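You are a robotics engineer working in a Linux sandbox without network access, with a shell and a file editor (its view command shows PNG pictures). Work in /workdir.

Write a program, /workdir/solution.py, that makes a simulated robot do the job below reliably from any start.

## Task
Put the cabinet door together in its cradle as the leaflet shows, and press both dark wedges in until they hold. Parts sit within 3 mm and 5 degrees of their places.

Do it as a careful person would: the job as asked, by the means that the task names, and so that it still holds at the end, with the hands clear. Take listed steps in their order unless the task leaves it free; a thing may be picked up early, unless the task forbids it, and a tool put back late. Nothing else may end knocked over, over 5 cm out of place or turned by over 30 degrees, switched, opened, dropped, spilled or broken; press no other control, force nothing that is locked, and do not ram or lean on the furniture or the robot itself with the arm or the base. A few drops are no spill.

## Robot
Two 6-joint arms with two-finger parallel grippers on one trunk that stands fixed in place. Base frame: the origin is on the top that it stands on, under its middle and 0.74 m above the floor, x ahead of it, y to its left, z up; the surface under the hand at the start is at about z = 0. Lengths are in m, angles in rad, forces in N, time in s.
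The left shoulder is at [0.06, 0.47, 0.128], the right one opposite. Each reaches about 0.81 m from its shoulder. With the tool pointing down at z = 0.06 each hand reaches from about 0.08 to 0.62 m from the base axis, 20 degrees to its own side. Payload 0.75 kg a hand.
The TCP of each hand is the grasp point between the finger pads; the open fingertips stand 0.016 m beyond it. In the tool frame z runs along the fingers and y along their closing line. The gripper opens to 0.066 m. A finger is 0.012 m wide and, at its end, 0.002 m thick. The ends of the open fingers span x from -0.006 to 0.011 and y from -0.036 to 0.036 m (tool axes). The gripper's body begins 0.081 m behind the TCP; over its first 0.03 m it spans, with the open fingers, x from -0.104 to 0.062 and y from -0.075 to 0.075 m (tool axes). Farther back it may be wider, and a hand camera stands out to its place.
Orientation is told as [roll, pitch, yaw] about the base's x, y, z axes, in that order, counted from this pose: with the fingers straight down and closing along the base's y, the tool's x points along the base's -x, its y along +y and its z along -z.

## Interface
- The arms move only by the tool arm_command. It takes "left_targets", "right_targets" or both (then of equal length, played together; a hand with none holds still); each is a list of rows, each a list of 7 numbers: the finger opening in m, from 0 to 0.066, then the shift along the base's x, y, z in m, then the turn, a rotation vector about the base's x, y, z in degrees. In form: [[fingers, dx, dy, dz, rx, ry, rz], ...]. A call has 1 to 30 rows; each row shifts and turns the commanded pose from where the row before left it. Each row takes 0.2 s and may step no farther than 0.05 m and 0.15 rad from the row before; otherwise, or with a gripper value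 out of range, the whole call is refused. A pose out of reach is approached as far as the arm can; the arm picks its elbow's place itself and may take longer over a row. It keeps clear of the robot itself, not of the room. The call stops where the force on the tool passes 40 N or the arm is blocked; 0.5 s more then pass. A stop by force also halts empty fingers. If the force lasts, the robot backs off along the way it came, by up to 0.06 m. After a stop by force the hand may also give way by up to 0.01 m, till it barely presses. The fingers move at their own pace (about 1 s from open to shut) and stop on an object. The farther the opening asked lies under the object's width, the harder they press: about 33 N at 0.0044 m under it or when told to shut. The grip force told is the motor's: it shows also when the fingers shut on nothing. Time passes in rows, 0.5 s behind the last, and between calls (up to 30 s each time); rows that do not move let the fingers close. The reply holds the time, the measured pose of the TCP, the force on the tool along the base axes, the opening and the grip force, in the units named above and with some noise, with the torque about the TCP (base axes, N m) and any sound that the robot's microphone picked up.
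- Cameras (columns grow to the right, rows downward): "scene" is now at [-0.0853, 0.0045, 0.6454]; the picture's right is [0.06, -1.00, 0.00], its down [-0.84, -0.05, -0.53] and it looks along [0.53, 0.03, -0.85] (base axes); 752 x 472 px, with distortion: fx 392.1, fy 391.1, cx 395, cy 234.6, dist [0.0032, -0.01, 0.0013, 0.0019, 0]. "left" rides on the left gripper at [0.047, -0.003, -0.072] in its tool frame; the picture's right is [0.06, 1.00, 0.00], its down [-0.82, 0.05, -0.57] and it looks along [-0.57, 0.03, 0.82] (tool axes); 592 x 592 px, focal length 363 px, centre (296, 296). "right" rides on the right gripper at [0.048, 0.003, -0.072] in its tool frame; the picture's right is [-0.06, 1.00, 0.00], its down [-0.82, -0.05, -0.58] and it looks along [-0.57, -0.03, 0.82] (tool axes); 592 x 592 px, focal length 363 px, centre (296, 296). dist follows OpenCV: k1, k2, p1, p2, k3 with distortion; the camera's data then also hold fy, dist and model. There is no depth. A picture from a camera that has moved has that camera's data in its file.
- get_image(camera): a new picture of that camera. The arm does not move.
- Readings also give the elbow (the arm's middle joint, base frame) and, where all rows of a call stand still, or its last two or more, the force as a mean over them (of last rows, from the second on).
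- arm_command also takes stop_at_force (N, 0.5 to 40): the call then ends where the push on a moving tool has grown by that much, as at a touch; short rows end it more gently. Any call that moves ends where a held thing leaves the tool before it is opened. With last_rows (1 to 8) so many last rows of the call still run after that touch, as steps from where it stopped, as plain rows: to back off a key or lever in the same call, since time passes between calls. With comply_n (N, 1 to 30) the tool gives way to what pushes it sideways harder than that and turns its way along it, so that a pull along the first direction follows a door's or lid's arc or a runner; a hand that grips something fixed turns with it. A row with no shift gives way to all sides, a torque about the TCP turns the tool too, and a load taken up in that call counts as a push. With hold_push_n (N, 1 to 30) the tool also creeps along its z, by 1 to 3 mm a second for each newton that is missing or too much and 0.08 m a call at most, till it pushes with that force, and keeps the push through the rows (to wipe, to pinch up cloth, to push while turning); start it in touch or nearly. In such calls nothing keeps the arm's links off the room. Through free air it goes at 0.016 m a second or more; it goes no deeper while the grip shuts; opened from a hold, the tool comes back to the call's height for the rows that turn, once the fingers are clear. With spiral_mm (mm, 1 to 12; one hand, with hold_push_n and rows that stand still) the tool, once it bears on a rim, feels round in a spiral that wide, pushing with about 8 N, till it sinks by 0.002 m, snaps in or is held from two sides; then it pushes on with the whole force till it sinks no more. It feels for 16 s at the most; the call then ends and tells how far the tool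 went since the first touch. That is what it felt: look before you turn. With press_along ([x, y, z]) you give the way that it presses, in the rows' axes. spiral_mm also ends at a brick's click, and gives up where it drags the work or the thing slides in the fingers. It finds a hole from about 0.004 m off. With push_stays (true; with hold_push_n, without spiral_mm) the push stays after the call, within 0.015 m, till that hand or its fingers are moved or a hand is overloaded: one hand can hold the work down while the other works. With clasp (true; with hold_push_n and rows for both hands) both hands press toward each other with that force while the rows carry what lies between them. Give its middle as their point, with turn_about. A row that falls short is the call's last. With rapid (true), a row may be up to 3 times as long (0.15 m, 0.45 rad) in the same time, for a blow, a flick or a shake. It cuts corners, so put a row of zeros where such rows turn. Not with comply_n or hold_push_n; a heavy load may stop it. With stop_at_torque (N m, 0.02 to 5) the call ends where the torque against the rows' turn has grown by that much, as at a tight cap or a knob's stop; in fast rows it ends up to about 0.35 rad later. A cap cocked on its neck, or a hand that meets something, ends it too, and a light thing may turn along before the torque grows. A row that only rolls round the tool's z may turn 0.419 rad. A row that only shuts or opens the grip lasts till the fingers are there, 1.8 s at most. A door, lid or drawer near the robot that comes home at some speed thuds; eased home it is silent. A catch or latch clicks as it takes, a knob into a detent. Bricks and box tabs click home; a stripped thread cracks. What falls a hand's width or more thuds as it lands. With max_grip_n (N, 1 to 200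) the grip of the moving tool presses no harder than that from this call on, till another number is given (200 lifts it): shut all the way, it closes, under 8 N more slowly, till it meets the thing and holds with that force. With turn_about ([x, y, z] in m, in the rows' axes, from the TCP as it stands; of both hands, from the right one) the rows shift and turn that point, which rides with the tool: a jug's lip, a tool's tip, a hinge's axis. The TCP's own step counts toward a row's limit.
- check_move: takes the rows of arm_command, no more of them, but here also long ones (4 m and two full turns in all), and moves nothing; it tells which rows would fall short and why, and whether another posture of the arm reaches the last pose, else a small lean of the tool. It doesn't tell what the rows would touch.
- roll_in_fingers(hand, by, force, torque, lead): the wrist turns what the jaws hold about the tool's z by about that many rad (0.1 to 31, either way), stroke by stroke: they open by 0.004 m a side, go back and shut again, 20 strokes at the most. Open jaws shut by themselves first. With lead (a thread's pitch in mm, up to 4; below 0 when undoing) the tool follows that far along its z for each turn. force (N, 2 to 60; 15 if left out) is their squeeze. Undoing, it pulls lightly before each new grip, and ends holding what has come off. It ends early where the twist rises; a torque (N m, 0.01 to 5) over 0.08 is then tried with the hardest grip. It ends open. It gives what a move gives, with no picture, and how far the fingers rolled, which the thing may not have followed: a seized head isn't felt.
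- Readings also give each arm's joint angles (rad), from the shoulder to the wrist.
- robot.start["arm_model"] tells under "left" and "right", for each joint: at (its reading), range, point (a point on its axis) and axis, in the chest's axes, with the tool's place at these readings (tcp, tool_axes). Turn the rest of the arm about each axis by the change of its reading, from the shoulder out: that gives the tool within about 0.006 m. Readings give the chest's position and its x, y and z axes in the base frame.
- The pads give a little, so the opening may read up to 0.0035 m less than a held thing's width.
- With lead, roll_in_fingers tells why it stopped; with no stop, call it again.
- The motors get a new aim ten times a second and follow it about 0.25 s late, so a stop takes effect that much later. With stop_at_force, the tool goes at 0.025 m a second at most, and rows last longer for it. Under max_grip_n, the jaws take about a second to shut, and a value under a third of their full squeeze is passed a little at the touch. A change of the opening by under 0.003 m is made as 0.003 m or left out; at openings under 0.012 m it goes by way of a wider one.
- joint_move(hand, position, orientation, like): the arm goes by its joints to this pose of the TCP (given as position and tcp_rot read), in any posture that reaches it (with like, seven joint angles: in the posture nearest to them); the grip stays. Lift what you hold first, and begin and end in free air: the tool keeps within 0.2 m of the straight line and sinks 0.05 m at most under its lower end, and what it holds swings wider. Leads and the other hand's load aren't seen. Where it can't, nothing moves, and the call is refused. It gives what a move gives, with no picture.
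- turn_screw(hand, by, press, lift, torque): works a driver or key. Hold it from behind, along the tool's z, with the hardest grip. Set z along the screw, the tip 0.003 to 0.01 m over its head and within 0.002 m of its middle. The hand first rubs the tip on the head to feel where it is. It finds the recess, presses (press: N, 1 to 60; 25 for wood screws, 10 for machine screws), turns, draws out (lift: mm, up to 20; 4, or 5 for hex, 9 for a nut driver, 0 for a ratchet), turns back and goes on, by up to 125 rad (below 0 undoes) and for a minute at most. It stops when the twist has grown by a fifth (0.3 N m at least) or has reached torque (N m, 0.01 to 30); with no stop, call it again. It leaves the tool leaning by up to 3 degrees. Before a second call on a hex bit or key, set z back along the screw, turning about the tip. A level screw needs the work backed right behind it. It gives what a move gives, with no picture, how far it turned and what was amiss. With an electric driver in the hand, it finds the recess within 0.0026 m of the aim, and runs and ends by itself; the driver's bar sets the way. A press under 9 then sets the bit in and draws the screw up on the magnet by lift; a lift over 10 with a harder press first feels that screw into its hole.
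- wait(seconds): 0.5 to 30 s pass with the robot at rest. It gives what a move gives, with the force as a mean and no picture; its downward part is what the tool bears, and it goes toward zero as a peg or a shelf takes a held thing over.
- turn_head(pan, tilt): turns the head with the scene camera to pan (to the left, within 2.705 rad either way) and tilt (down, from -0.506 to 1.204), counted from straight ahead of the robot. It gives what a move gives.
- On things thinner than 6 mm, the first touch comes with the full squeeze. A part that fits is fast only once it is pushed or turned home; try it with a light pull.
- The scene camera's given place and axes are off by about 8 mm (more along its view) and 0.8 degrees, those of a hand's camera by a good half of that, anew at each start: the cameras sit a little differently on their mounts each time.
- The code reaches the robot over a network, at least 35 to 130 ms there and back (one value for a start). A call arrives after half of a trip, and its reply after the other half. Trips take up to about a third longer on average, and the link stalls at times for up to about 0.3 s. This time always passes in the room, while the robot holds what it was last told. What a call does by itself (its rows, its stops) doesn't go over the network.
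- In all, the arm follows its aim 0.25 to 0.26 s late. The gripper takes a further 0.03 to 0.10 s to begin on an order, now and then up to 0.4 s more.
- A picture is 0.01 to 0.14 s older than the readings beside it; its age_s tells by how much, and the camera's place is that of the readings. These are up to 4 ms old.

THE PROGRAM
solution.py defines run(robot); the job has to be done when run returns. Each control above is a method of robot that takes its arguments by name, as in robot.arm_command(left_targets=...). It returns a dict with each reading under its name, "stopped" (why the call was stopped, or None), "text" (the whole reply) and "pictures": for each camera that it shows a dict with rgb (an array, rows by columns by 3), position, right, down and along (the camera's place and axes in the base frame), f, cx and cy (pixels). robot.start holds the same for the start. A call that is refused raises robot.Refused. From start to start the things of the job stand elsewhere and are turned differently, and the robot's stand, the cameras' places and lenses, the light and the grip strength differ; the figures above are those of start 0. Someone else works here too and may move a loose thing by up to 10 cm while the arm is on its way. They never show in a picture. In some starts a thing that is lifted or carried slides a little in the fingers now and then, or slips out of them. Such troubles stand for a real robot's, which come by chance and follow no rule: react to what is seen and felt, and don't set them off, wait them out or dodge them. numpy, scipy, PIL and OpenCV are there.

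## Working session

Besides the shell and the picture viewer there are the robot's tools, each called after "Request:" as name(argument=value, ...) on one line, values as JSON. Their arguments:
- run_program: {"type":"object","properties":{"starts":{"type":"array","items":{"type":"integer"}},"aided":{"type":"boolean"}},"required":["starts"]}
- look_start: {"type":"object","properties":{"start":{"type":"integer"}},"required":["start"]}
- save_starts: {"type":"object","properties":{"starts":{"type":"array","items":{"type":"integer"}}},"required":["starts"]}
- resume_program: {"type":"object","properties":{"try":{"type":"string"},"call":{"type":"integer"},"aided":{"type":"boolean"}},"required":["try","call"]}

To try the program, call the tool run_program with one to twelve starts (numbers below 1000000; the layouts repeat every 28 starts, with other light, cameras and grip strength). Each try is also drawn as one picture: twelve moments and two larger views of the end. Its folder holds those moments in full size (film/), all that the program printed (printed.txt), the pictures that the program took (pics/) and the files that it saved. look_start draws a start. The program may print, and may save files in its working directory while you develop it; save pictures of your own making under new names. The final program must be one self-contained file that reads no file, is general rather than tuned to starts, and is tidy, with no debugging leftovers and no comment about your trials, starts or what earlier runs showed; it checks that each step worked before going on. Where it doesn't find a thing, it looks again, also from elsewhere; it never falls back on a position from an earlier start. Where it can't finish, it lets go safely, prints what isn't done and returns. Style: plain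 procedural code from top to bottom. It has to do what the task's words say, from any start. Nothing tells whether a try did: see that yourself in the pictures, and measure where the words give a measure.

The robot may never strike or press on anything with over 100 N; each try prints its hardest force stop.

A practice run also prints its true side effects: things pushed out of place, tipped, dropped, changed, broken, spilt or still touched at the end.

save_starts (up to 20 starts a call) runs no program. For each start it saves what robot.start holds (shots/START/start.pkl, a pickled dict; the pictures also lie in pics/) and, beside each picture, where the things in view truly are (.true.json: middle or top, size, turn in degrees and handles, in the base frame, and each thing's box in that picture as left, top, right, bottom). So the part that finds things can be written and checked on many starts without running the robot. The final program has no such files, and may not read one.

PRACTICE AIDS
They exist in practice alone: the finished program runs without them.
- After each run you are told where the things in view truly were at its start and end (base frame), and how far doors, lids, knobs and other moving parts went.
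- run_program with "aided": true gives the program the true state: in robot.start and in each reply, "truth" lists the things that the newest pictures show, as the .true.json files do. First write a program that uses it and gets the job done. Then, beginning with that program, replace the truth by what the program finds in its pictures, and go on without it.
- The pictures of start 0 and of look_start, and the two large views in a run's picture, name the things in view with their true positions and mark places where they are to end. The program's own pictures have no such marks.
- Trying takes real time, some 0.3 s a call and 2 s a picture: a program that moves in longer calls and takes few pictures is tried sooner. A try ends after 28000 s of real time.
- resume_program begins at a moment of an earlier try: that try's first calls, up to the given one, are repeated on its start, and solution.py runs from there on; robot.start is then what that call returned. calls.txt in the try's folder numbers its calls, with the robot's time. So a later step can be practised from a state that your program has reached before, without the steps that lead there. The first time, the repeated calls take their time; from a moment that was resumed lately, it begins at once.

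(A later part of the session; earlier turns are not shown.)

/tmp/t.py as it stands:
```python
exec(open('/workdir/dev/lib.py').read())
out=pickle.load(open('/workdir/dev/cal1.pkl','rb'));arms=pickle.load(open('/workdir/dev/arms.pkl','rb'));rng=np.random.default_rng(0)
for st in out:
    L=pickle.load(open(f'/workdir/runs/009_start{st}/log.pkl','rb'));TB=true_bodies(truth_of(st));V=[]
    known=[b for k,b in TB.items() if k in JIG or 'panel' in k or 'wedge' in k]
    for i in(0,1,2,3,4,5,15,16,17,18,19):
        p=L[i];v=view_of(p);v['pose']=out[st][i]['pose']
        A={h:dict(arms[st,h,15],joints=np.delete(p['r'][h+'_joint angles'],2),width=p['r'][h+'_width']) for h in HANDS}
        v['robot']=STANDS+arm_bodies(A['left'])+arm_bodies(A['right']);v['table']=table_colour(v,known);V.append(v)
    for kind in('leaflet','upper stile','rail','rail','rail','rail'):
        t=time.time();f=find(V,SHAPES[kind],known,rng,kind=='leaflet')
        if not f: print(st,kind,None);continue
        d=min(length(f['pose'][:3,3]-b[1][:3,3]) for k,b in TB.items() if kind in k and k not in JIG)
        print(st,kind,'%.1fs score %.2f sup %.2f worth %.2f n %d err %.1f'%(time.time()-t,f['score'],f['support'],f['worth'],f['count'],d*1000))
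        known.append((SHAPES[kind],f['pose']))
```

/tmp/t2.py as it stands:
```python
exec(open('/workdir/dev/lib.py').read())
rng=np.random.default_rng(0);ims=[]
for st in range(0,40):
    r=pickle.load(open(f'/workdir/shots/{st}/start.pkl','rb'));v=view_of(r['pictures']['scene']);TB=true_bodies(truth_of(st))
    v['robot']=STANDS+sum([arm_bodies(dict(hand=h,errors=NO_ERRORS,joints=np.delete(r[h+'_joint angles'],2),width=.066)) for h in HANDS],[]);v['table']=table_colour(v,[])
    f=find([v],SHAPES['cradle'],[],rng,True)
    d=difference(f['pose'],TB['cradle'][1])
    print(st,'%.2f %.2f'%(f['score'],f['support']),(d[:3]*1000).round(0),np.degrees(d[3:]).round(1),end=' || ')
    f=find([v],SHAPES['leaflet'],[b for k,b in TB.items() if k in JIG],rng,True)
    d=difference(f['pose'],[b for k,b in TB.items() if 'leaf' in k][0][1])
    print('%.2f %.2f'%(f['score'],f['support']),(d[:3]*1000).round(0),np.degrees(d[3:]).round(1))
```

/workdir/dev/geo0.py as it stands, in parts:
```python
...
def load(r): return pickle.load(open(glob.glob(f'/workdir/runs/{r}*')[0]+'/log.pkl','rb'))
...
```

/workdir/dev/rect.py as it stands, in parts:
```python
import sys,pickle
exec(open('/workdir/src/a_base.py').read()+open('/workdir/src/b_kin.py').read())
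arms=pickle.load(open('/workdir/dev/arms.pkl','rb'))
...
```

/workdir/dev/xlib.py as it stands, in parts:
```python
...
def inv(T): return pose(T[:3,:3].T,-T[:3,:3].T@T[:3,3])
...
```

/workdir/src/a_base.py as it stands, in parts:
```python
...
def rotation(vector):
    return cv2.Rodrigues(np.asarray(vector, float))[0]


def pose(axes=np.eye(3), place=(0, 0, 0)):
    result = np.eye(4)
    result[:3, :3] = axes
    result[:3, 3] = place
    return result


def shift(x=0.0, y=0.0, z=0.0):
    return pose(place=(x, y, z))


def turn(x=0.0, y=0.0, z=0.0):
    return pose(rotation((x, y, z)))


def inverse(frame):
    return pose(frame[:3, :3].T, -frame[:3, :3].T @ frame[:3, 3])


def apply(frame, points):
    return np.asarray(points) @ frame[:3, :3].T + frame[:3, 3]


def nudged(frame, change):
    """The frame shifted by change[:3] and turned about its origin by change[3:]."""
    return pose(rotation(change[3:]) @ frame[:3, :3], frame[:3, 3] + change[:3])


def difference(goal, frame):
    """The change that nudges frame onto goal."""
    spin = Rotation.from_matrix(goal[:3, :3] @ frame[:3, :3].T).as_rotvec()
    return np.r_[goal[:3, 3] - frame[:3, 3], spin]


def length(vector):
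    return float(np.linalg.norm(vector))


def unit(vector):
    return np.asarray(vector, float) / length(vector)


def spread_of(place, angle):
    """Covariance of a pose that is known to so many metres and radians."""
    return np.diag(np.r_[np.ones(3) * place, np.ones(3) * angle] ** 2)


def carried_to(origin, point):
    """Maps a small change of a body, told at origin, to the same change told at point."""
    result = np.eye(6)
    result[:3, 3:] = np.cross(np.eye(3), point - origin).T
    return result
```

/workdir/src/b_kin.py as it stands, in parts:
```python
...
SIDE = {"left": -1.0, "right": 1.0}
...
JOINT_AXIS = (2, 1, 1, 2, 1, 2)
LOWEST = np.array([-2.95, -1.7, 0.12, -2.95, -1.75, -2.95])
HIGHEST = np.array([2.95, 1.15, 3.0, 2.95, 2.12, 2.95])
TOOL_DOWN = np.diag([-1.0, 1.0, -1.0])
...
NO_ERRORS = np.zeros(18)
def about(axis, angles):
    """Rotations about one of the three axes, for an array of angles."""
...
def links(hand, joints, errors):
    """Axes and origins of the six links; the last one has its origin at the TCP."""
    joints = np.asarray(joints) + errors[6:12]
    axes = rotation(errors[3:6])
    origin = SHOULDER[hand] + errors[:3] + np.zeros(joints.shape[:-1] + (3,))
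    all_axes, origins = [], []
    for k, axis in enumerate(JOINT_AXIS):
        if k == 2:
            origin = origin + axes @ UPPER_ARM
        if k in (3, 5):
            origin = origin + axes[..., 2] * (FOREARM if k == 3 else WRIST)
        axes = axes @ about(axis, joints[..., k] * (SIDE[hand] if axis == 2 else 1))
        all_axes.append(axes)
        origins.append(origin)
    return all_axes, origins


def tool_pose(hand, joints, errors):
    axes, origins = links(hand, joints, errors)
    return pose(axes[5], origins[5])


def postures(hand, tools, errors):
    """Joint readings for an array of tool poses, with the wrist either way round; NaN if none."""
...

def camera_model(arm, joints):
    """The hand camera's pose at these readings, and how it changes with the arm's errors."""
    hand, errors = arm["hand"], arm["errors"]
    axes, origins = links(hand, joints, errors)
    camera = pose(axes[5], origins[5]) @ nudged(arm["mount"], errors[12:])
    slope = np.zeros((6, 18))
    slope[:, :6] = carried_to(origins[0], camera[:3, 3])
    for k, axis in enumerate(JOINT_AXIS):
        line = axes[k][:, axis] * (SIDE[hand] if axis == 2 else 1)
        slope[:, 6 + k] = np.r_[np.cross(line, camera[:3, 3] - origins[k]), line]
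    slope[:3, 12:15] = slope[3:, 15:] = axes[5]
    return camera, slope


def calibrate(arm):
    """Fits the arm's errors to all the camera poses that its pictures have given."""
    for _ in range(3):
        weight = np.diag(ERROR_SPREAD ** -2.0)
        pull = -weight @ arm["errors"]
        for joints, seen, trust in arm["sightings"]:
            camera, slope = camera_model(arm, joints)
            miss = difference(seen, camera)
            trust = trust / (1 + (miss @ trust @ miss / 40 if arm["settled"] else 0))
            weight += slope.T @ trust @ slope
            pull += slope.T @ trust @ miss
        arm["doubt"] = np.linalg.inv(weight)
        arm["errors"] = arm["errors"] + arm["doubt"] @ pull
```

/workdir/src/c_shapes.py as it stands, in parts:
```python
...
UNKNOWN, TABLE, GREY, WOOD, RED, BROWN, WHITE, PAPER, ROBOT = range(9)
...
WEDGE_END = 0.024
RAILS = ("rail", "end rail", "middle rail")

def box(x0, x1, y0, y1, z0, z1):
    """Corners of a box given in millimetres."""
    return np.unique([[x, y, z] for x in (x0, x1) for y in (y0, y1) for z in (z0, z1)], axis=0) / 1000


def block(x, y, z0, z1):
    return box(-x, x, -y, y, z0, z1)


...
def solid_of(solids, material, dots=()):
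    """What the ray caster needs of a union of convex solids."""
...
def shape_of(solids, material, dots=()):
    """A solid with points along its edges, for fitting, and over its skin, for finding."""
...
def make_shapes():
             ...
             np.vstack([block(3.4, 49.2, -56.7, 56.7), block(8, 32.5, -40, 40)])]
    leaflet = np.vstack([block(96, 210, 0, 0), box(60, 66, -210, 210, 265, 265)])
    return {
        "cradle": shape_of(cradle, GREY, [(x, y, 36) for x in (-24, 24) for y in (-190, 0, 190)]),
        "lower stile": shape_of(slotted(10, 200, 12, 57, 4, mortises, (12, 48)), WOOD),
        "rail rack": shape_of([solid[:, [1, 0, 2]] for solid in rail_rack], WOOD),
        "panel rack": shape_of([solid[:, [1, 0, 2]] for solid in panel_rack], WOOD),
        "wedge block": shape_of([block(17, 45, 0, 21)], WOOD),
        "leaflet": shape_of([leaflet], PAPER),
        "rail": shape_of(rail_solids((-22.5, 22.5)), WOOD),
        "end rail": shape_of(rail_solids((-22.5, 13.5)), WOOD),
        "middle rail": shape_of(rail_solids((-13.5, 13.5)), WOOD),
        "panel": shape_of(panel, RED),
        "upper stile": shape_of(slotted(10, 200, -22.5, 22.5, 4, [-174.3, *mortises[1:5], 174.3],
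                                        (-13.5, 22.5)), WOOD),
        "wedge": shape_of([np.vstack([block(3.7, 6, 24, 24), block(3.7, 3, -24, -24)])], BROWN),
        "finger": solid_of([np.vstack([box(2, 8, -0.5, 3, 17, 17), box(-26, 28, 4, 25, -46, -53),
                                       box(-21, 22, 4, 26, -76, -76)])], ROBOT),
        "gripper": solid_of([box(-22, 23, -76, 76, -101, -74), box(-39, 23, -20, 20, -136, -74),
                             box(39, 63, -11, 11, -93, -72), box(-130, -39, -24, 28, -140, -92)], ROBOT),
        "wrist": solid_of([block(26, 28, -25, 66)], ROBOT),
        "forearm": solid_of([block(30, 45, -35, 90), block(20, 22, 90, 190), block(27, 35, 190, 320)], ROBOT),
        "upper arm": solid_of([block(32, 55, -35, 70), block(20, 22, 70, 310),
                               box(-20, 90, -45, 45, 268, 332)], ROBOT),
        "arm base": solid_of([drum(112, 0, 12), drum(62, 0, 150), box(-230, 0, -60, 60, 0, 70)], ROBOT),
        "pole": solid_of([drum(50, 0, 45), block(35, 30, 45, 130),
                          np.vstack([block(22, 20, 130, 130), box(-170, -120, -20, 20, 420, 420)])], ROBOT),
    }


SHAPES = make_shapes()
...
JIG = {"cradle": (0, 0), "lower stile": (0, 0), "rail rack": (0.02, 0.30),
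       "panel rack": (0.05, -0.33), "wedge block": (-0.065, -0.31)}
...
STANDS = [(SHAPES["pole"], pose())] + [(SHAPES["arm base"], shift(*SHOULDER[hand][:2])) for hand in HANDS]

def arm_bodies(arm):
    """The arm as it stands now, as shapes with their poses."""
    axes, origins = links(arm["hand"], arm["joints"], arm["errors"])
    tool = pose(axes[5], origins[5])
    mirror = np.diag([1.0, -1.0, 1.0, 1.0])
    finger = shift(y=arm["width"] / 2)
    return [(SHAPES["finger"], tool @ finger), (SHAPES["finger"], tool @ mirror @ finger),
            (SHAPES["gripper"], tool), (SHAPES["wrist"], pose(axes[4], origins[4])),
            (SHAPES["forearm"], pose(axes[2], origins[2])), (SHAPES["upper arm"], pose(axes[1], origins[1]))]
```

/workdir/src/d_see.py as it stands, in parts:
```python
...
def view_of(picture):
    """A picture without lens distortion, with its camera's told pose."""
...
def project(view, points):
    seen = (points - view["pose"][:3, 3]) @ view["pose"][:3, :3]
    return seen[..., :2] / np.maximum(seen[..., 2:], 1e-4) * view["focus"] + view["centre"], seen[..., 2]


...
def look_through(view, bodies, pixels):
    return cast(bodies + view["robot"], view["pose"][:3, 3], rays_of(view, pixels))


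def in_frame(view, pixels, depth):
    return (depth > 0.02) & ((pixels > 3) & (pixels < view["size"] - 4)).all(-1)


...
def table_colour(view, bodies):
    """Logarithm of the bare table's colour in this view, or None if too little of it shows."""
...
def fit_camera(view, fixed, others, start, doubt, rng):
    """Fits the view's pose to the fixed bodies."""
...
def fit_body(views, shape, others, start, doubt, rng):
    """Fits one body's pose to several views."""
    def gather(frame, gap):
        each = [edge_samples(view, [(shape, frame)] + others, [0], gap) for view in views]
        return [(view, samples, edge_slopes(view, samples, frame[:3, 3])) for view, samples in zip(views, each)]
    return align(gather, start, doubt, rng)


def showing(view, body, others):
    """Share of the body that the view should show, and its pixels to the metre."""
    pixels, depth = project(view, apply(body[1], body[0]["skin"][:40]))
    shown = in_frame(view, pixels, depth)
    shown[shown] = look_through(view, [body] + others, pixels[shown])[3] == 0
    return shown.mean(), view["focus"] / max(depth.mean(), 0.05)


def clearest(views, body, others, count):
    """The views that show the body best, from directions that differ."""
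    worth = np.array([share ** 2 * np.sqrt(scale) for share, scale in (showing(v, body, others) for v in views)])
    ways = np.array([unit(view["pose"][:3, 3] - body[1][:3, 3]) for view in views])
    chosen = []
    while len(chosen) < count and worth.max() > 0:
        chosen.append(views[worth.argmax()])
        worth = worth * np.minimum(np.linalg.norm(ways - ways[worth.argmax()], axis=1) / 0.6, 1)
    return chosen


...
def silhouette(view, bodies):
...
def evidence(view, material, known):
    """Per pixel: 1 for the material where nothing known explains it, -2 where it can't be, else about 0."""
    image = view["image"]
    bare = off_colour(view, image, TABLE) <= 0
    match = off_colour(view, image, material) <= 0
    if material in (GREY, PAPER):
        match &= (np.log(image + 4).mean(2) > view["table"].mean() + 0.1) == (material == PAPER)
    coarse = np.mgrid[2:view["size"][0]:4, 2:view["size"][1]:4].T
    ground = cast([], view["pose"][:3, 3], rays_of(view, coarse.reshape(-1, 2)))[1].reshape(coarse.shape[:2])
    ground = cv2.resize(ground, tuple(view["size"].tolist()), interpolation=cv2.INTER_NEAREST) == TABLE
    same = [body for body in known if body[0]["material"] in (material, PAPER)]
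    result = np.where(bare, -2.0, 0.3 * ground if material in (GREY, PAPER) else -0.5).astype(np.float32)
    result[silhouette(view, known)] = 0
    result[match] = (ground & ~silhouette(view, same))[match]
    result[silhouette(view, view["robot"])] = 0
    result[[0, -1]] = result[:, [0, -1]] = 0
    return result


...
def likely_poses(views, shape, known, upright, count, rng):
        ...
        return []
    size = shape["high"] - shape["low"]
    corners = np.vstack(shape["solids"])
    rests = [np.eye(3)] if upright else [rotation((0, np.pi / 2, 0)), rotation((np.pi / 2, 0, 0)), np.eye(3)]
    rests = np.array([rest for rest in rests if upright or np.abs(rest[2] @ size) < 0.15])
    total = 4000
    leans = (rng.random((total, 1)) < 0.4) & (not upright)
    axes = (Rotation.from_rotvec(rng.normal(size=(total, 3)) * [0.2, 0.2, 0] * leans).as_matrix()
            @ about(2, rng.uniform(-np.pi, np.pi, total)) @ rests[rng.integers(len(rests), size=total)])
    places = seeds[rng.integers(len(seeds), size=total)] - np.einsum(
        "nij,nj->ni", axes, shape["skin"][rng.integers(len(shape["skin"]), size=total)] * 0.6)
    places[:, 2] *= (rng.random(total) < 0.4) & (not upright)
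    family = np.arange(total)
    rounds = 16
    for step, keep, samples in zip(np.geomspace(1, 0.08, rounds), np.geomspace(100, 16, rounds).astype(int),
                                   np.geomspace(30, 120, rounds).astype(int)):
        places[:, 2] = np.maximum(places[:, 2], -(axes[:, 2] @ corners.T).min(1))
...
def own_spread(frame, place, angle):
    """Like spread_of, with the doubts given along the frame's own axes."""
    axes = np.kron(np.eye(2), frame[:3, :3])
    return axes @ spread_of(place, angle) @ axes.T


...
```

```bash
cd /workdir/src && python3 - <<'E'
s=open('d_see.py').read()
s=s.replace('''    result = np.where(bare, -2.0, 0.3 * ground if material in (GREY, PAPER) else -0.5).astype(np.float32)
    result[silhouette(view, known)] = 0
    result[match] = (ground & ~silhouette(view, same))[match]
''','''    result = np.where(bare, -2.0, 0.3 if material in (GREY, PAPER) else -0.5).astype(np.float32)
    result[silhouette(view, known)] = 0
    result[match] = ((ground | (material == PAPER)) & ~silhouette(view, same))[match]
''')
s=s.replace("rng.uniform(-np.pi, np.pi, total))","rng.uniform(-1, 1, total) * (1.2 if upright else np.pi))")
open('d_see.py','w').write(s)
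E
cd ../dev && python3 /tmp/t.py | grep leaf;python3 /tmp/t2.py
```

```text
1 leaflet 1.6s score 0.60 sup 0.89 worth 0.51 n 120 err 6.2
13 leaflet 1.4s score 0.52 sup 0.46 worth 0.48 n 23 err 9.4
6 leaflet 1.6s score 0.61 sup 0.97 worth 0.67 n 120 err 6.3
20 leaflet 1.4s score 0.55 sup 0.88 worth 0.62 n 134 err 5.2
0 0.74 0.85 [-1. 15. -5.] [0.7 0.4 0. ] || 0.44 0.50 [77.  1. -1.] [  0.   -0.1 -50.6]
1 0.75 0.85 [-11.  -2.  -4.] [-0.2  1.3 -0.5] || 0.44 0.00 [ 0. 14. -4.] [  0.3  -0.1 -36.9]
2 0.69 0.62 [17. -3.  2.] [-1.2 -0.9 -0.8] || 0.33 0.12 [ 19. -32.   9.] [0.  0.4 8.3]
3 0.71 0.72 [ 8.  3. -2.] [0.2 0.  1.3] || 0.45 0.71 [5. 9. 9.] [-1.3  0.9 -2. ]
4 0.74 0.83 [  2. -10.  -3.] [0.5 0.3 0.7] || 0.58 0.27 [-21.  -3.   6.] [ 0.2 -0.4  1.6]
5 0.73 0.84 [-3. 16. -8.] [ 0.   0.1 -0. ] || 0.51 0.00 [  58. -141.   -3.] [-0.6  0.4 84.2]
6 0.63 0.43 [ 2. 83.  1.] [-0.2 -0.3 -0.3] || 0.63 0.27 [  92. -202.    1.] [ 0.1 -0.5 69.1]
7 0.69 0.88 [-2.  2. 11.] [-0.2 -0.4 -0.7] || 0.69 0.17 [-21.  -9.   0.] [  0.4   0.1 -15.2]
8 0.73 0.88 [12.  4. -0.] [-0.2 -0.2  0.2] || 0.25 0.14 [22. 13.  1.] [ -1.9  -1.  -36.7]
9 0.76 0.60 [-3.  9. -2.] [-0.   2.4 -0.4] || 0.55 0.20 [55. 87. -3.] [  0.3  -0.4 -66. ]
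10 0.74 0.88 [-11.  -8.  -3.] [-0.3  1.3  0.7] || 0.41 0.09 [-70. -15.   9.] [-0.3  0.4 16.9]
11 0.71 0.85 [-7.  9.  3.] [-0.6  0.7 -0.6] || 0.41 0.33 [48. -9. -1.] [ -0.3  -0.3 -55.4]
12 0.59 0.25 [ -26. -130.   -3.] [1.9 4.3 1.8] || Traceback (most recent call last):
  File "/tmp/t2.py", line 10, in <module>
    d=difference(f['pose'],[b for k,b in TB.items() if 'leaf' in k][0][1])
                           ~~~~~~~~~~~~~~~~~~~~~~~~~~~~~~~~~~~~~~~~^^^
IndexError: list index out of range
```

```bash
cd /workdir && python3 - <<'E'
import pickle,numpy as np
np.set_printoptions(precision=0,suppress=True,linewidth=220)
for s in (1,13):
    st=pickle.load(open(f'/workdir/runs/010_start{s}/steps.pkl','rb'));n=len(st)//3
    for b in (0,2):
        c=np.array([x[0] for x in st[b*n:(b+1)*n]]);m=np.array([x[1] for x in st[b*n:(b+1)*n]])
        for j in (1,2):
            print(s,b,j,'c',((c-c[0])[:36,j]*1000));print('      m',((m-c[0])[:36,j]*1000))
out=pickle.load(open('dev/cal1.pkl','rb'))
for a,b in zip(out[6][1:14],out[6][2:15]):
    print((b['aim']-a['aim'])*100,(np.delete(b['r']['left_joint angles'],2)-b['aim'])*1000)
E
```

```text
1 0 1 c [  0.   3.   5.   3.  -3.  -7. -11.  -8.  -3.  -2.   2.   4.   7.  11.  11.   8.   4.   4.   3.  -3.  -4.  -4.  -4.  -4.  -8.  -6.  -2.  -8.  -4.  -6.  -2.  -2.  -6.  -1.   5.  12.]
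      m [29. 29. 27. 27. 25. 22. 18. 18. 17. 17. 17. 17. 17. 20. 22. 22. 22. 22. 22. 22. 22. 20. 20. 20. 20. 18. 18. 18. 18. 18. 18. 18. 17. 17. 17. 18.]
1 0 2 c [  0.  -4.  -6. -10. -11. -12. -19. -13. -17. -22. -27. -32. -30. -24. -24. -18. -13. -10.  -9. -12. -16. -16. -16. -16. -21. -20. -16. -12.  -7.  -4.   1.   2.   7.   7.   6.  11.]
      m [  2.   4.   4.   4.   4.   1.  -5.  -6.  -6.  -6. -13. -15. -15. -15. -15. -15. -15. -10.  -5.  -5.  -5.  -5.  -6.  -6.  -8.  -8.  -8.  -8.  -1.   1.   4.   8.   8.   9.   9.  13.]
1 2 1 c [  0.   5.   6.   8.   8.   6.   6.   0.  -6.  -5.  -9. -10. -14. -19. -25. -29. -29. -29. -35. -34. -28. -28. -28. -28. -28. -25. -25. -21. -19. -23. -27. -21. -17. -16. -19. -25.]
      m [ 9. 16. 18. 21. 21. 21. 23. 23. 21. 21. 21. 21. 21. 16.  6.  6.  2.  2.  0. -3. -3. -3. -3. -3. -3. -3. -3. -3. -3. -3. -3. -5. -3. -3. -3. -3.]
1 2 2 c [  0.  -2.  -8.  -9. -12. -14. -17. -21. -25. -26. -27. -20. -18. -11.  -7.  -5.   1.   7.   3.   5.   3.   3.   3.   3.  -2.  -9. -14. -15. -21. -23. -24. -30. -27. -21. -19. -16.]
      m [ 15.  12.   6.   1.  -1.  -1.  -2.  -9. -15. -15. -18. -18. -16. -13.  -4.  -2.   3.   6.   6.   8.   8.   8.   8.   6.   6.   6.   6.   1.  -4.  -8.  -9. -13. -15. -15. -15.  -9.]
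13 0 1 c [  0.   3.   5.   3.  -3.  -7. -11.  -8.  -3.  -2.   2.   4.   7.  11.  11.   8.   4.   4.   3.  -3.  -4.  -4.  -4.  -4.  -8.  -6.  -2.  -8.  -4.  -6.  -2.  -2.  -6.  -1.   5.  12.]
      m [27. 27. 27. 27. 27. 24. 18. 17. 17. 17. 17. 17. 17. 18. 18. 18. 18. 18. 18. 18. 18. 18. 18. 18. 18. 18. 18. 18. 17. 17. 17. 17. 17. 17. 17. 17.]
13 0 2 c [  0.  -4.  -6. -10. -11. -12. -19. -13. -17. -22. -27. -32. -30. -24. -24. -18. -13. -10.  -9. -12. -16. -16. -16. -16. -21. -20. -16. -12.  -7.  -4.   1.   2.   7.   7.   6.  11.]
      m [  2.   2.   2.   2.  -1.  -1.  -3.  -5.  -5.  -5. -12. -13. -15. -15. -15. -15. -15. -10.  -8.  -6.  -6.  -6.  -6.  -6.  -6.  -8.  -8.  -8.  -8.  -3.  -1.   1.   8.   8.   9.  15.]
13 2 1 c [  0.   5.   6.   8.   8.   6.   6.   0.  -6.  -5.  -9. -10. -14. -19. -25. -29. -29. -29. -35. -34. -28. -28. -28. -28. -28. -25. -25. -21. -19. -23. -27. -21. -17. -16. -19. -25.]
      m [ 6. 13. 14. 18. 19. 19. 19. 19. 19. 19. 19. 18. 18. 18.  9.  7.  2.  0. -1. -5. -5. -5. -5. -5. -5. -5. -5. -5. -5. -5. -5. -5. -5. -5. -5. -5.]
13 2 2 c [  0.  -2.  -8.  -9. -12. -14. -17. -21. -25. -26. -27. -20. -18. -11.  -7.  -5.   1.   7.   3.   5.   3.   3.   3.   3.  -2.  -9. -14. -15. -21. -23. -24. -30. -27. -21. -19. -16.]
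      m [ 24.  20.  15.   6.   6.   6.  -6.  -6. -13. -13. -13. -13. -13. -13.  -8.  -8.   3.  12.  12.  12.  13.  13.  13.  13.  12.  12.   5.   1.  -9.  -9.  -9. -11. -11. -11. -11. -11.]
[ 74.  21. -56. -37. 101. 314.] [-10.   4.  16.   3.  -3.  -8.]
[-54. -44.  64.  74. -92. 147.] [ -1.  15.  -1.  -4.  12. -15.]
[  31.   75.  -79.  -59.  101. -142.] [-8.  4. 19.  5. -5.  4.]
[ 28. -10. -10.  -8.  -9.   2.] [-4. 22. 18.  1. -0. -5.]
[ -17.    9.   -2.  -31.   -6. -132.] [ 4.  6. 16.  2.  0.  7.]
[-12.  42. -36.  61. -21. 318.] [ 5. 13. 11. -7.  2. -9.]
[ -11. -107.  106.  -80.  -13. -382.] [ 6. 12.  2.  1.  2.  9.]
[ 65.  48. -45. -29. -13.  13.] [-4.  4. 19. 10.  4. -7.]
[ -7.  21. -17.   9.  54.  55.] [ 6.  8. 15. -3. -2. -8.]
[ -7. -57.  61. -14. -44. -84.] [ 5. 19. -4.  9.  7.  2.]
[-79.  39. -26.  78.  42. 100.] [  7.   5.  15. -11.  -4.  -2.]
[-42. -25.  34.  89.  -4. 118.] [ 5. 15. -0. -9.  2. -6.]
[  94.   30.  -67. -145.    6. -185.] [-8.  2. 19.  8. -3.  4.]
```

```bash
cd /workdir/src && python3 - <<'E'
s=open('b_kin.py').read()
s=s.replace('''def camera_model(arm, joints):''','''def joint_slopes(hand, axes, origins, point):
    """How a frame at this point of the hand shifts and turns with each joint."""
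    lines = np.array([axes[k][:, axis] * (SIDE[hand] if axis == 2 else 1) for k, axis in enumerate(JOINT_AXIS)])
    return np.c_[np.cross(lines, point - np.array(origins)), lines].T


def camera_model(arm, joints):''')
old=s[s.index("    for k, axis in enumerate(JOINT_AXIS):\n        line = axes"):s.index("    slope[:3, 12:15]")]
s=s.replace(old,"    slope[:, 6:12] = joint_slopes(hand, axes, origins, camera[:3, 3])\n")
s=s.replace('''            trust = trust / (1 + (miss @ trust @ miss / 40 if arm["settled"] else 0))
''','''            trust = trust / (1 + (miss @ trust @ miss / 60 if round_ > 1 else 0))
''').replace("    for _ in range(3):\n        weight = np.diag(ERROR","    for round_ in range(5):\n        weight = np.diag(ERROR")
open('b_kin.py','w').write(s)
s=open('c_shapes.py').read()
s=s.replace('''        "leaflet": shape_of([leaflet], PAPER),
''','''        "leaflet": shape_of([leaflet], PAPER),
        "racks": shape_of([block(10, 200, 36, 57), box(-85, 125, 275, 325, 0, 46),
                           box(-5, 105, -405, -255, 0, 49), box(-82, -48, -355, -265, 0, 21)], WOOD),
''')
s=s.replace("box(-170, -120, -20, 20, 420, 420)])], ROBOT),","box(-170, -120, -20, 20, 420, 420)])], ROBOT),\n        \"head\": solid_of([box(-200, -40, -80, 80, 440, 720)], ROBOT),")
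open('c_shapes.py','w').write(s)
s=open('d_see.py').read()
old=s[s.index("def showing(view"):s.index("def clearest(")]
s=s.replace(old,'''def showing(view, points, others):
    """Share of the points that lie in the picture and are not hidden."""
    pixels, depth = project(view, points)
    shown = in_frame(view, pixels, depth)
    shown[shown] = look_through(view, others, pixels[shown])[0] > depth[shown] - 0.002
    return shown.mean()


''')
s=s.replace('''    worth = np.array([share ** 2 * np.sqrt(scale) for share, scale in (showing(v, body, others) for v in views)])
    ways = np.array([unit(view["pose"][:3, 3] - body[1][:3, 3]) for view in views])
''','''    ways = np.array([view["pose"][:3, 3] - body[1][:3, 3] for view in views])
    far = np.linalg.norm(ways, axis=1)
    worth = np.array([showing(view, apply(body[1], body[0]["skin"][:40]), others) for view in views]) ** 2 / far ** 0.5
    ways = ways / far[:, None]
''')
open('d_see.py','w').write(s)
E
cat > e_plan.py <<'E'
# ---------------------------------------------------------------- room to move

# Balls that cover the arm, as x, y, z and radius in millimetres in each link's frame.
FINGER_BALLS = np.array([
    (3, 1, 15, 1.5), (7, 1, 15, 1.5), (0, 2.5, 8, 2.5), (9, 2.5, 8, 2.5), (-2, 4, 0, 3.7), (10, 4, 0, 3.7),
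    (-5, 6, -10, 5.5), (12, 6, -10, 5.5), (-9, 8.5, -22, 7.5), (14, 8.5, -22, 7.5), (-13, 11, -35, 10),
    (16, 11, -35, 10), (-14, 14, -50, 13), (15, 14, -50, 13), (-10, 15, -66, 13), (10, 15, -66, 13)]) / 1000
PALM_BALLS = np.array(
    [(x, y, -88, 16) for x in (-10, 10) for y in (-64, -42, -20, 0, 20, 42, 64)]
    + [(51, 0, -82, 15), (32, 0, -85, 9), (-8, 0, -118, 32), (-60, 0, -125, 24), (-85, 2, -120, 30),
       (-108, 2, -112, 28)]) / 1000
LINK_BALLS = {1: np.array([(0, 0, z, 28) for z in (120, 165, 210, 255)] + [(20, 0, 300, 45)]) / 1000,
              2: np.array([(0, 0, z, r) for z, r in ((0, 52), (50, 50), (95, 40), (135, 28), (170, 28),
                                                     (205, 38), (245, 38))]) / 1000,
              4: np.array([(0, 0, 0, 42), (0, 0, 40, 32)]) / 1000}
LEVERS = np.array([0.6, 0.6, 0.5, 0.25, 0.3, 0.15])
PARKED = np.array([0.0, -0.6, 1.6, 0.0, 1.9, 0.0])
ROOM = 0.022


def hand_balls(opening):
    finger = FINGER_BALLS + [0, opening / 2, 0, 0]
    return np.vstack([finger, finger * [1, -1, 1, 1], PALM_BALLS])


def gaps_to(bodies, centres, radii):
    """For each row of balls, their least distance from the bodies; at most about ROOM."""
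    points, sizes = centres.reshape(-1, 3), np.broadcast_to(radii, centres.shape[:-1]).ravel()
    gaps = np.full(len(points), ROOM + 0.01)
    for shape, frame in bodies:
        local = (points - frame[:3, 3]) @ frame[:3, :3]
        near = np.nonzero(np.maximum(shape["low"] - local, local - shape["high"]).max(1) - sizes < gaps)[0]
        if len(near):
            local = local[near]
            outside = np.maximum(shape["boxes"][:, 0] - local[:, None], local[:, None] - shape["boxes"][:, 1])
            to_box = np.linalg.norm(np.maximum(outside, 0), axis=2) + np.minimum(outside.max(2), 0)
            planes = shape["planes"]
            to_planes = (np.tensordot(local, planes[..., :3], (1, 2)) + planes[..., 3]).max(2)
            gaps[near] = np.minimum(gaps[near], np.maximum(to_box, to_planes).min(1) - sizes[near])
    return gaps.reshape(centres.shape[:-1]).min(-1)


def placed_balls(axes, origin, balls):
    return balls[:, :3] @ np.swapaxes(axes, -1, -2) + origin[..., None, :]


def room_for(arm, joints, bodies, opening, load=None, floor=0.0):
    """The least clearance of the arm and its load, from the bodies and from itself, in each posture."""
    axes, origins = links(arm["hand"], np.reshape(joints, (-1, 6)), arm["errors"])
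    own = hand_balls(opening) if load is None else np.vstack([hand_balls(opening), load])
    hand = placed_balls(axes[5], origins[5], own)
    limbs = np.concatenate([placed_balls(axes[k], origins[k], balls) for k, balls in LINK_BALLS.items()], 1)
    sizes = np.vstack(list(LINK_BALLS.values()))[:, 3]
    outer, outer_sizes = np.concatenate([hand, limbs[:, 5:]], 1), np.r_[own[:, 3], sizes[5:]]
    stands = STANDS + [(SHAPES["head"], pose())]
    inner = np.linalg.norm(hand[:, :, None] - limbs[:, None, :-2], axis=3) - own[:, 3, None] - sizes[:-2]
    return np.min([gaps_to(bodies + stands, outer, outer_sizes), gaps_to(bodies, limbs[:, :5], sizes[:5]),
                   (outer[..., 2] - outer_sizes).min(1) - floor, inner.min((1, 2)) + 0.015], 0)


def load_balls(shape, grip):
    points = apply(grip, np.vstack([shape["skin"][:70], shape["points"][::len(shape["points"]) // 40 + 1]]))
    return np.c_[points, np.full(len(points), 0.002)]


def route(start, goal, room, rng):
    """Postures that lead from start to goal with room to spare, or None. room(postures) tells the clearance."""
    ends = np.array([start, goal])
    at_ends = np.minimum(room(ends), ROOM) - 0.002

    def passable(one, two):
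        path = np.linspace(one, two, 2 + int(np.abs(two - one) @ LEVERS / 0.025))
        need = np.minimum((at_ends + 0.08 * np.abs(path[:, None] - ends) @ LEVERS).min(1), ROOM)
        return all((room(path[part]) >= need[part]).all() for part in (np.s_[2::5], np.s_[:]) if len(path[part]))

    trees, path = [[(start, None)], [(goal, None)]], [start, goal] if passable(start, goal) else None
    for attempt in range(900):
        if path:
            break
        grown, other = trees[attempt % 2], trees[1 - attempt % 2]
        aim = rng.uniform(np.maximum(ends.min(0) - 0.9, LOWEST), np.minimum(ends.max(0) + 0.9, HIGHEST))
        if attempt % 6 < 2:
            aim = grown[rng.integers(len(grown))][0] - rng.uniform(0, 0.4, 6) * [0, 1, 1, 0, 0, 0]
        parent = min(grown, key=lambda node: length((node[0] - aim) * LEVERS))
        stride = min(1.0, rng.uniform(0.04, 0.3) / (length((aim - parent[0]) * LEVERS) + 1e-9))
        node = (np.clip(parent[0] + stride * (aim - parent[0]), LOWEST, HIGHEST), parent)
        if not passable(parent[0], node[0]):
            continue
        grown.append(node)
        twin = min(other, key=lambda near: length((near[0] - node[0]) * LEVERS))
        if passable(node[0], twin[0]):
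            path = []
            for branch in (twin, node) if attempt % 2 else (node, twin):
                path.reverse()
                while branch:
                    path.append(branch[0])
                    branch = branch[1]
    if not path:
        return None
    short, at = [], 0
    while at < len(path) - 1:
        at = next(k for k in range(len(path) - 1, at, -1) if k == at + 1 or passable(path[at], path[k]))
        short.append(path[at])
    return short


def strain(joints):
    """A cost for postures near a stretched elbow, a straight wrist or a joint's end."""
    return (3 * np.maximum(0.65 - joints[..., 2], 0) + 4 * np.maximum(0.45 - np.abs(joints[..., 4]), 0)
            + 2 * np.maximum(0.25 - np.minimum(joints - LOWEST, HIGHEST - joints), 0).sum(-1)
            + 0.05 * np.abs(joints[..., 3]))


def reachable(arm, tools):
    """For chains of tool poses (chains, poses, 4, 4): which of them the arm can follow, its joints, their strain."""
    joints = postures(arm["hand"], tools, arm["errors"])
    smooth = (np.abs(np.diff(joints, axis=2)) < 0.9).all((2, 3)) & np.isfinite(joints).all((2, 3))
    smooth &= (np.abs(joints[..., 4]) > 0.15).all(2)
    way, chain = np.nonzero(smooth)
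    return chain, joints[way, chain], strain(joints[way, chain]).max(1, initial=0)


# ---------------------------------------------------------------- grasps

PINCH = np.array([0.003, 0.0, 0.008])       # the middle of the pads, in the tool's frame
BACK_OFF = 0.045

# Per kind: the axis that the fingers close along, the width there, and the places to pinch, in millimetres.
PINCHES = {
    "rail": [(0, 20, [(0, y, z) for y in (-12, 0, 12) for z in range(-48, 49, 16)]),
             (1, 45, [(x, 0, z) for x in (-4, 0, 4) for z in range(-48, 49, 16)])],
    "panel": [(0, 16, [(0, y, z) for y in (-24, 0, 24) for z in (-32, 0, 32)])],
    "upper stile": [(0, 20, [(0, y, z) for y in (-24, -12, 0, 12, 24) for z in (-12, 0, 8, 14, 18)]),
                    (2, 45, [(x, y, 0) for x in (-3, 0, 3) for y in (-24, 0, 24)])],
    "wedge": [(0, 7.4, [(0, 0, z) for z in (-14, -6, 2, 8, 14, 19)]),
              (1, 9.5, [(x, 0, z) for x in (-6.5, 6.5) for z in (-6, 2, 10)])],
}
HALF_TURNS = [pose(), turn(z=np.pi), turn(y=np.pi), turn(x=np.pi)]
SYMMETRIES = {"middle rail": HALF_TURNS, "end rail": HALF_TURNS[::2], "panel": HALF_TURNS,
              "upper stile": HALF_TURNS[:2], "wedge": HALF_TURNS[:2]}


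def make_grasps(kind):
    """Tool poses in the part's frame that hold it, with their widths and a cost for an unsure hold."""
    tools, widths, costs = [], [], []
    shape = SHAPES[kind]
    for axis, width, pinches in PINCHES[kind]:
        closing, first = np.eye(3)[axis], np.eye(3)[(axis + 1) % 3]
        for pinch in np.array(pinches) / 1000:
            for angle in np.radians(np.arange(0, 360, 15)):
                along = rotation(closing * angle) @ first
                edge = np.delete(shape["high"] if kind != "rail" else [0.01, 0.0225, 0.06], axis)
                shallow = max(0.0, 0.008 - (edge - np.abs(np.delete(pinch, axis))).min())
                for line in (closing, -closing):
                    axes = np.array([np.cross(line, along), line, along]).T
                    tools.append(pose(axes, pinch - axes @ PINCH))
                    widths.append(width / 1000)
                    costs.append(length(pinch[:2] if kind == "upper stile" else pinch)
                                 * (30 if kind == "upper stile" else 6) + 100 * shallow)
    tools = np.array(tools)
    clear = gaps_to([(shape, pose())], placed_balls(tools[:, :3, :3], tools[:, :3, 3], PALM_BALLS), PALM_BALLS[:, 3])
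    return tools[clear > 0.004], np.array(widths)[clear > 0.004], np.array(costs)[clear > 0.004]


GRASPS = {kind: make_grasps(kind) for kind in PINCHES}
GRASPS["end rail"] = GRASPS["middle rail"] = GRASPS["rail"]


def hands_apart(tools, width, tool, other_width):
    """Clearance between hands at these poses and one more hand, as each comes in or backs off."""
    balls = hand_balls(min(OPEN, width + 0.016))
    gaps = []
    for back, other_back, opening in ((0, 0, other_width), (0.02, 0, other_width), (BACK_OFF, 0, other_width),
                                      (0, 0, other_width + 0.012), (0, 0.02, other_width + 0.012)):
        moved = tools @ shift(z=-back)
        gaps.append(gaps_to(hand_bodies(tool @ shift(z=-other_back), opening),
                            placed_balls(moved[:, :3, :3], moved[:, :3, 3], balls), balls[:, 3]))
    return np.min(gaps, 0)


E
python3 - <<'E'
s=open('/workdir/src/c_shapes.py').read()
a=s.index("def arm_bodies(arm):")
s=s[:a]+'''def hand_bodies(tool, opening):
    finger = shift(y=opening / 2)
    return [(SHAPES["finger"], tool @ finger), (SHAPES["finger"], tool @ np.diag([1, -1, 1, 1]) @ finger),
            (SHAPES["gripper"], tool)]


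def arm_bodies(arm, joints=None):
    """The arm, as it stands now or in the given posture, as shapes with their poses."""
    axes, origins = links(arm["hand"], arm["joints"] if joints is None else joints, arm["errors"])
    limbs = [(SHAPES[name], pose(axes[k], origins[k])) for name, k in (("wrist", 4), ("forearm", 2), ("upper arm", 1))]
    return hand_bodies(pose(axes[5], origins[5]), arm["width"]) + limbs


'''
open('/workdir/src/c_shapes.py','w').write(s)
E
cat > f_move.py <<'E'
# ---------------------------------------------------------------- moving

# A joint starts to move only once its aim leads it by this much, beyond what its load asks for.
FRICTION = np.array([0.006, 0.011, 0.009, 0.004, 0.004, 0.006])
GIVE = np.array([0.0035, 0.0035, 0.0028, 0.014, 0.014, 0.03])       # radians for each N m


def bodies_of(job, *without):
    """Shapes and poses of the things, but for the named ones."""
    return [(SHAPES[thing["kind"]], thing["pose"]) for name, thing in job["things"].items() if name not in without]


def tool_of(arm):
    return tool_pose(arm["hand"], arm["joints"], arm["errors"])


def holder_of(job, name):
    return next((arm for arm in job["arms"].values() if arm["held"] == name), None)


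def call(job, control, **arguments):
    """Calls the robot and keeps its readings. Raises RuntimeError on a stop or if a held part is gone."""
    reply = getattr(job["robot"], control)(**arguments)
    for hand, arm in job["arms"].items():
        read_arm(arm, reply)
        if reply["stopped"] and (arguments.get("hand") == hand or hand + "_targets" in arguments):
            arm["aim"] = arm["joints"].copy()
    for arm in job["arms"].values():
        if arm["held"]:
            thing = job["things"][arm["held"]]
            thing["pose"] = tool_of(arm) @ arm["grip"]
            if arm["width"] < 0.003:
                arm["held"] = None
                thing["state"] = "lost"
                raise RuntimeError(f"the {thing['kind']} slipped out of the hand")
    if reply["stopped"]:
        raise RuntimeError(f"a move was stopped: {reply['stopped']}")
    return reply


def read_arm(arm, reply):
    """Keeps the joint readings, made finer by the reading of the tool's place."""
    hand = arm["hand"]
    joints = np.delete(reply[hand + "_joint angles"], 2)
    axes, origins = links(hand, joints, NO_ERRORS)
    slopes = joint_slopes(hand, axes, origins, origins[5])[:3]
    miss = reply[hand + "_position"] - origins[5]
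    arm["joints"] = joints + slopes.T @ np.linalg.solve(slopes @ slopes.T + 0.01 * np.eye(3), miss)
    arm["width"] = reply[hand + "_width"]
    arm["force"] = np.array(reply[hand + "_contact_force"])


def send(job, arm, aims):
    """Leads the arm through these joint aims, a row for each."""
    for first in range(0, len(aims), 30):
        rows = []
        for aim in aims[first:first + 30]:
            step = difference(tool_pose(arm["hand"], aim, NO_ERRORS), tool_pose(arm["hand"], arm["aim"], NO_ERRORS))
            parts = 1 + int(max(length(step[:3]) / 0.045, length(step[3:]) / 0.14))
            rows += [[arm["opening"], *(step[:3] / parts).tolist(), *np.degrees(step[3:] / parts).tolist()]] * parts
            arm["aim"] = aim
        for start in range(0, len(rows), 30):
            call(job, "arm_command", **{arm["hand"] + "_targets": rows[start:start + 30]})


def set_fingers(job, arm, opening):
    opening = float(np.clip(opening, 0, OPEN))
    if opening != arm["opening"]:
        arm["opening"] = opening
        send(job, arm, [arm["aim"]])


def sag(arm, joints):
    """The lead that the joints need to bear the arm's own weight."""
    origins = links(arm["hand"], joints, NO_ERRORS)[1]
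    return np.array([0, -0.036 * length((origins[3] - origins[0])[:2]), -0.009, 0, 0, 0])


def swing(job, arm, goal, splits=0):
    """One straight move in joint space; in halves or by rows if the robot refuses it."""
    start, aim = arm["joints"], goal + sag(arm, goal)
    tool = tool_pose(arm["hand"], aim, NO_ERRORS)
    try:
        before, arm["aim"] = arm["aim"], aim
        call(job, "joint_move", hand=arm["hand"], position=tool[:3, 3].tolist(),
             orientation=Rotation.from_matrix(tool[:3, :3] @ TOOL_DOWN).as_euler("xyz").tolist(),
             like=np.insert(aim, 2, 0).tolist())
    except job["robot"].Refused:
        arm["aim"] = before
        if splits < 2:
            swing(job, arm, (start + goal) / 2, splits + 1)
            return swing(job, arm, goal, splits + 1)
        send(job, arm, np.linspace(before, aim, 2 + int(np.abs(aim - before).max() / 0.06))[1:])
    if np.abs(arm["joints"] - goal).max() > 0.12:
        raise RuntimeError(f"the {arm['hand']} arm did not get to its posture")
    moved = np.abs(goal - start) > 0.04
    arm["lead"] = np.where(moved, aim - arm["joints"] - FRICTION * np.sign(goal - start), sag(arm, goal))


def obstacles_for(job, arm, *without):
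    return bodies_of(job, arm["held"], *without) + arm_bodies(job["arms"][OTHER[arm["hand"]]])


def load_of(job, arm):
    return load_balls(SHAPES[job["things"][arm["held"]]["kind"]], arm["grip"]) if arm["held"] else None


def travel(job, arm, goal):
    """Takes the arm and what it holds to a posture, round everything that is known."""
    if np.abs(goal - arm["joints"]).max() < 0.03:
        return
    bodies, load = obstacles_for(job, arm), load_of(job, arm)
    path = route(arm["joints"], goal,
                 lambda joints: room_for(arm, joints, bodies, arm["width"], load, job["floor"]), job["rng"])
    if path is None:
        raise RuntimeError(f"no free way for the {arm['hand']} arm")
    for corner in path:
        for stage in np.linspace(arm["joints"], corner, 2 + int(np.abs(corner - arm["joints"]) @ LEVERS / 0.9))[1:]:
            swing(job, arm, stage)


def park(job, arm):
    travel(job, arm, PARKED)


def steer(job, arm, goal, pace=0.01, free=True):
    """Leads the tool along a straight line, making up for the joints' friction and sag."""
    start = tool_of(arm)
    change = difference(goal, start)
    count = 1 + int(max(length(change[:3]), 0.2 * length(change[3:])) / pace)
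    tools = np.array([nudged(start, change * k / count) for k in range(1, count + 1)])
    path = postures(arm["hand"], tools, arm["errors"])[int(arm["joints"][4] < 0)]
    steps = np.diff(np.vstack([arm["joints"], path]), axis=0)
    if not (np.abs(steps) < 0.4).all():
        raise RuntimeError(f"the {arm['hand']} arm can't follow a straight line here")
    before = arm["joints"]
    lead = np.clip(arm["aim"] - before, arm["lead"] - 1.7 * FRICTION, arm["lead"] + 1.7 * FRICTION)
    aims = []
    for joints, step in zip(path, steps):
        way = np.sign(step) * (np.abs(step) * count > 0.001)
        wanted = arm["lead"] + 0.85 * FRICTION * way
        lead = np.where(way * (wanted - lead) > 0, wanted, lead)
        aims.append(joints + lead)
    send(job, arm, aims)
    if free and length(difference(goal, tool_of(arm))[:3]) < 0.005:
        seen = arm["aim"] - arm["joints"] - FRICTION * way
        arm["lead"] = np.where(way * (arm["joints"] - before) > 0.002, (arm["lead"] + seen) / 2, arm["lead"])


def settle(job, arm, goal, point=PINCH, within=0.0008, tries=6):
    """Steers until the tool's given point is that near to where it should be. Gives the miss that is left."""
    for attempt in range(tries + 1):
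        tool = tool_of(arm)
        miss = length(apply(goal, point) - apply(tool, point))
        if attempt == tries or (miss < within and length(difference(goal, tool)[3:]) < 0.012):
            return miss
        steer(job, arm, goal)


def press(job, arm, point, force):
    """Lets the tool's given point bear with this force on what it touches."""
    axes, origins = links(arm["hand"], arm["joints"], arm["errors"])
    torques = force @ joint_slopes(arm["hand"], axes, origins, apply(tool_of(arm), point))[:3]
    aim = arm["joints"] + arm["lead"] + GIVE * torques + FRICTION * np.clip(torques / 0.5, -1, 1) * 0.8
    send(job, arm, np.linspace(arm["aim"], aim, 2 + int(np.abs(aim - arm["aim"]).max() / 0.015))[1:])


# ---------------------------------------------------------------- looking

def snap(job, camera):
    """A picture whose camera pose is fitted to the cradle and racks; this also calibrates the camera or arm."""
    view = view_of(job["robot"].get_image(camera=camera)["pictures"][camera])
    view["robot"] = STANDS + [body for arm in job["arms"].values() for body in arm_bodies(arm)]
    arm = job["arms"].get(camera)
    jitter = spread_of(0.0004, 0.0012)
    if arm:
        view["pose"], slope = camera_model(arm, arm["joints"])
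        doubt, wide = slope @ arm["doubt"] @ slope.T + 2 * jitter, spread_of(0.008, 0.04)
    else:
        view["pose"], doubt = job["scene"] or (view["pose"], spread_of(0.008, 0.015))
        wide = spread_of(0.008, 0.015)
    colour = table_colour(view, bodies_of(job))
    if colour is not None and len(job["table"][camera]) < 7:
        job["table"][camera].append(colour)
    usual = np.median(job["table"][camera] or job["table"]["scene"], 0)
    view["table"] = usual if colour is None else usual - usual.mean() + colour.mean()
    fixed = [(SHAPES[thing["kind"]], thing["pose"]) for thing in job["things"].values() if thing["state"] == "fixed"]
    if not fixed:
        return view
    others = bodies_of(job, *JIG)
    found = fit_camera(view, fixed, others, view["pose"], doubt, job["rng"])
    for _ in range(3):
        if found["support"] < 0.55 and found["count"] > 60 and (not arm or len(arm["sightings"]) < 6):
            again = fit_camera(view, fixed, others, view["pose"], wide, job["rng"])
            found = again if again["support"] > found["support"] else found
    if found["support"] >= 0.55 and found["count"] > 30:
        view["pose"] = found["pose"]
        if not arm:
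            job["scene"] = view["pose"], 2 * jitter
        elif found["count"] > 60:
            trust = np.linalg.inv(np.linalg.inv(found["weight"] / 4 + np.eye(6)) + jitter)
            arm["sightings"].append((arm["joints"], view["pose"], trust))
            calibrate(arm)
    if not arm:
        job["scene view"] = view
    return view


def viewpoint(job, arm, points, distance, liking, without=(), keep_off=()):
    """The posture from which the hand's camera best shows the points; liking(view, joints) adds to the choice."""
    rng, middle = job["rng"], points.mean(0)
    count = 1500
    rise, heading = rng.uniform(0.15, 1.45, count), rng.uniform(-np.pi, np.pi, count)
    axes = about(2, heading) @ about(1, np.pi / 2 + rise) @ about(2, rng.uniform(-np.pi, np.pi, count))
    cameras = np.tile(np.eye(4), (count, 1, 1))
    cameras[:, :3, 3] = middle - axes[..., 2] * rng.uniform(*distance, (count, 1))
    cameras[:, :3, :3] = axes @ about(0, -rng.uniform(0.0, 0.4, count))
    _, joints, cost = reachable(arm, (cameras @ inverse(arm["mount"]))[:, None])
    joints = joints[:, 0]
    cost = 0.2 * cost + 0.08 * np.abs(joints - arm["joints"]) @ LEVERS
    kept = np.nonzero(cost < np.quantile(np.r_[cost, 9], 0.7))[0][:300]
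    if len(kept):
        bodies = obstacles_for(job, arm) + list(keep_off)
        kept = kept[room_for(arm, joints[kept], bodies, arm["width"], None, job["floor"]) > ROOM + 0.005][:60]
    best, most = None, -np.inf
    for index in kept:
        view = {**arm["lens"], "pose": camera_model(arm, joints[index])[0],
                "robot": STANDS + arm_bodies(arm, joints[index])[:2] + arm_bodies(job["arms"][OTHER[arm["hand"]]])}
        shown = showing(view, points, bodies_of(job, *without))
        worth = shown + liking(view, joints[index]) - cost[index]
        if shown > 0.2 and worth > most:
            best, most = joints[index], worth
    return best


def look_at(job, arm, points, distance, liking, without=(), keep_off=()):
    """Takes the free hand to a good viewpoint and gives its picture in a list, or an empty list."""
    set_fingers(job, arm, OPEN)
    joints = viewpoint(job, arm, points, distance, liking, without, keep_off)
    if joints is None:
        return []
    travel(job, arm, joints)
    call(job, "wait", seconds=0.5)
    return [snap(job, arm["hand"])]


def skin_of(thing):
    return apply(thing["pose"], SHAPES[thing["kind"]]["skin"][:40])


def refit(job, name, views, doubt):
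    """Fits a thing to the views, about where it should be. Keeps the new pose if the pictures bear it out."""
    thing = job["things"][name]
    shape, others = SHAPES[thing["kind"]], bodies_of(job, name)
    best = None
    for scale in (1, 3, 3, 6):
        found = fit_body(views, shape, others, thing["pose"], doubt * scale ** 2, job["rng"])
        if scale > 1:
            found = fit_body(views, shape, others, found["pose"], doubt, job["rng"])
        if not best or found["support"] > best["support"] + 0.03:
            best = found
        if best["support"] > 0.7:
            break
    if best["support"] < 0.5:
        return False
    thing["pose"] = best["pose"]
    arm = holder_of(job, name)
    if arm:
        arm["grip"] = inverse(tool_of(arm)) @ thing["pose"]
    return True


def measure_held(job, arm, views):
    """Finds how the part lies in the hand. It can slide between the pads and turn about their line."""
    tool, thing = tool_of(arm), job["things"][arm["held"]]
    carry = carried_to(apply(tool, PINCH), thing["pose"][:3, 3])
    doubt = carry @ own_spread(tool, np.array([0.003, 0.0015, 0.003]), np.array([0.015, 0.04, 0.015])) @ carry.T
    if not refit(job, arm["held"], views, doubt):
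        raise RuntimeError(f"the {thing['kind']} can't be made out in the hand")


E
```

```text
(no output)
```

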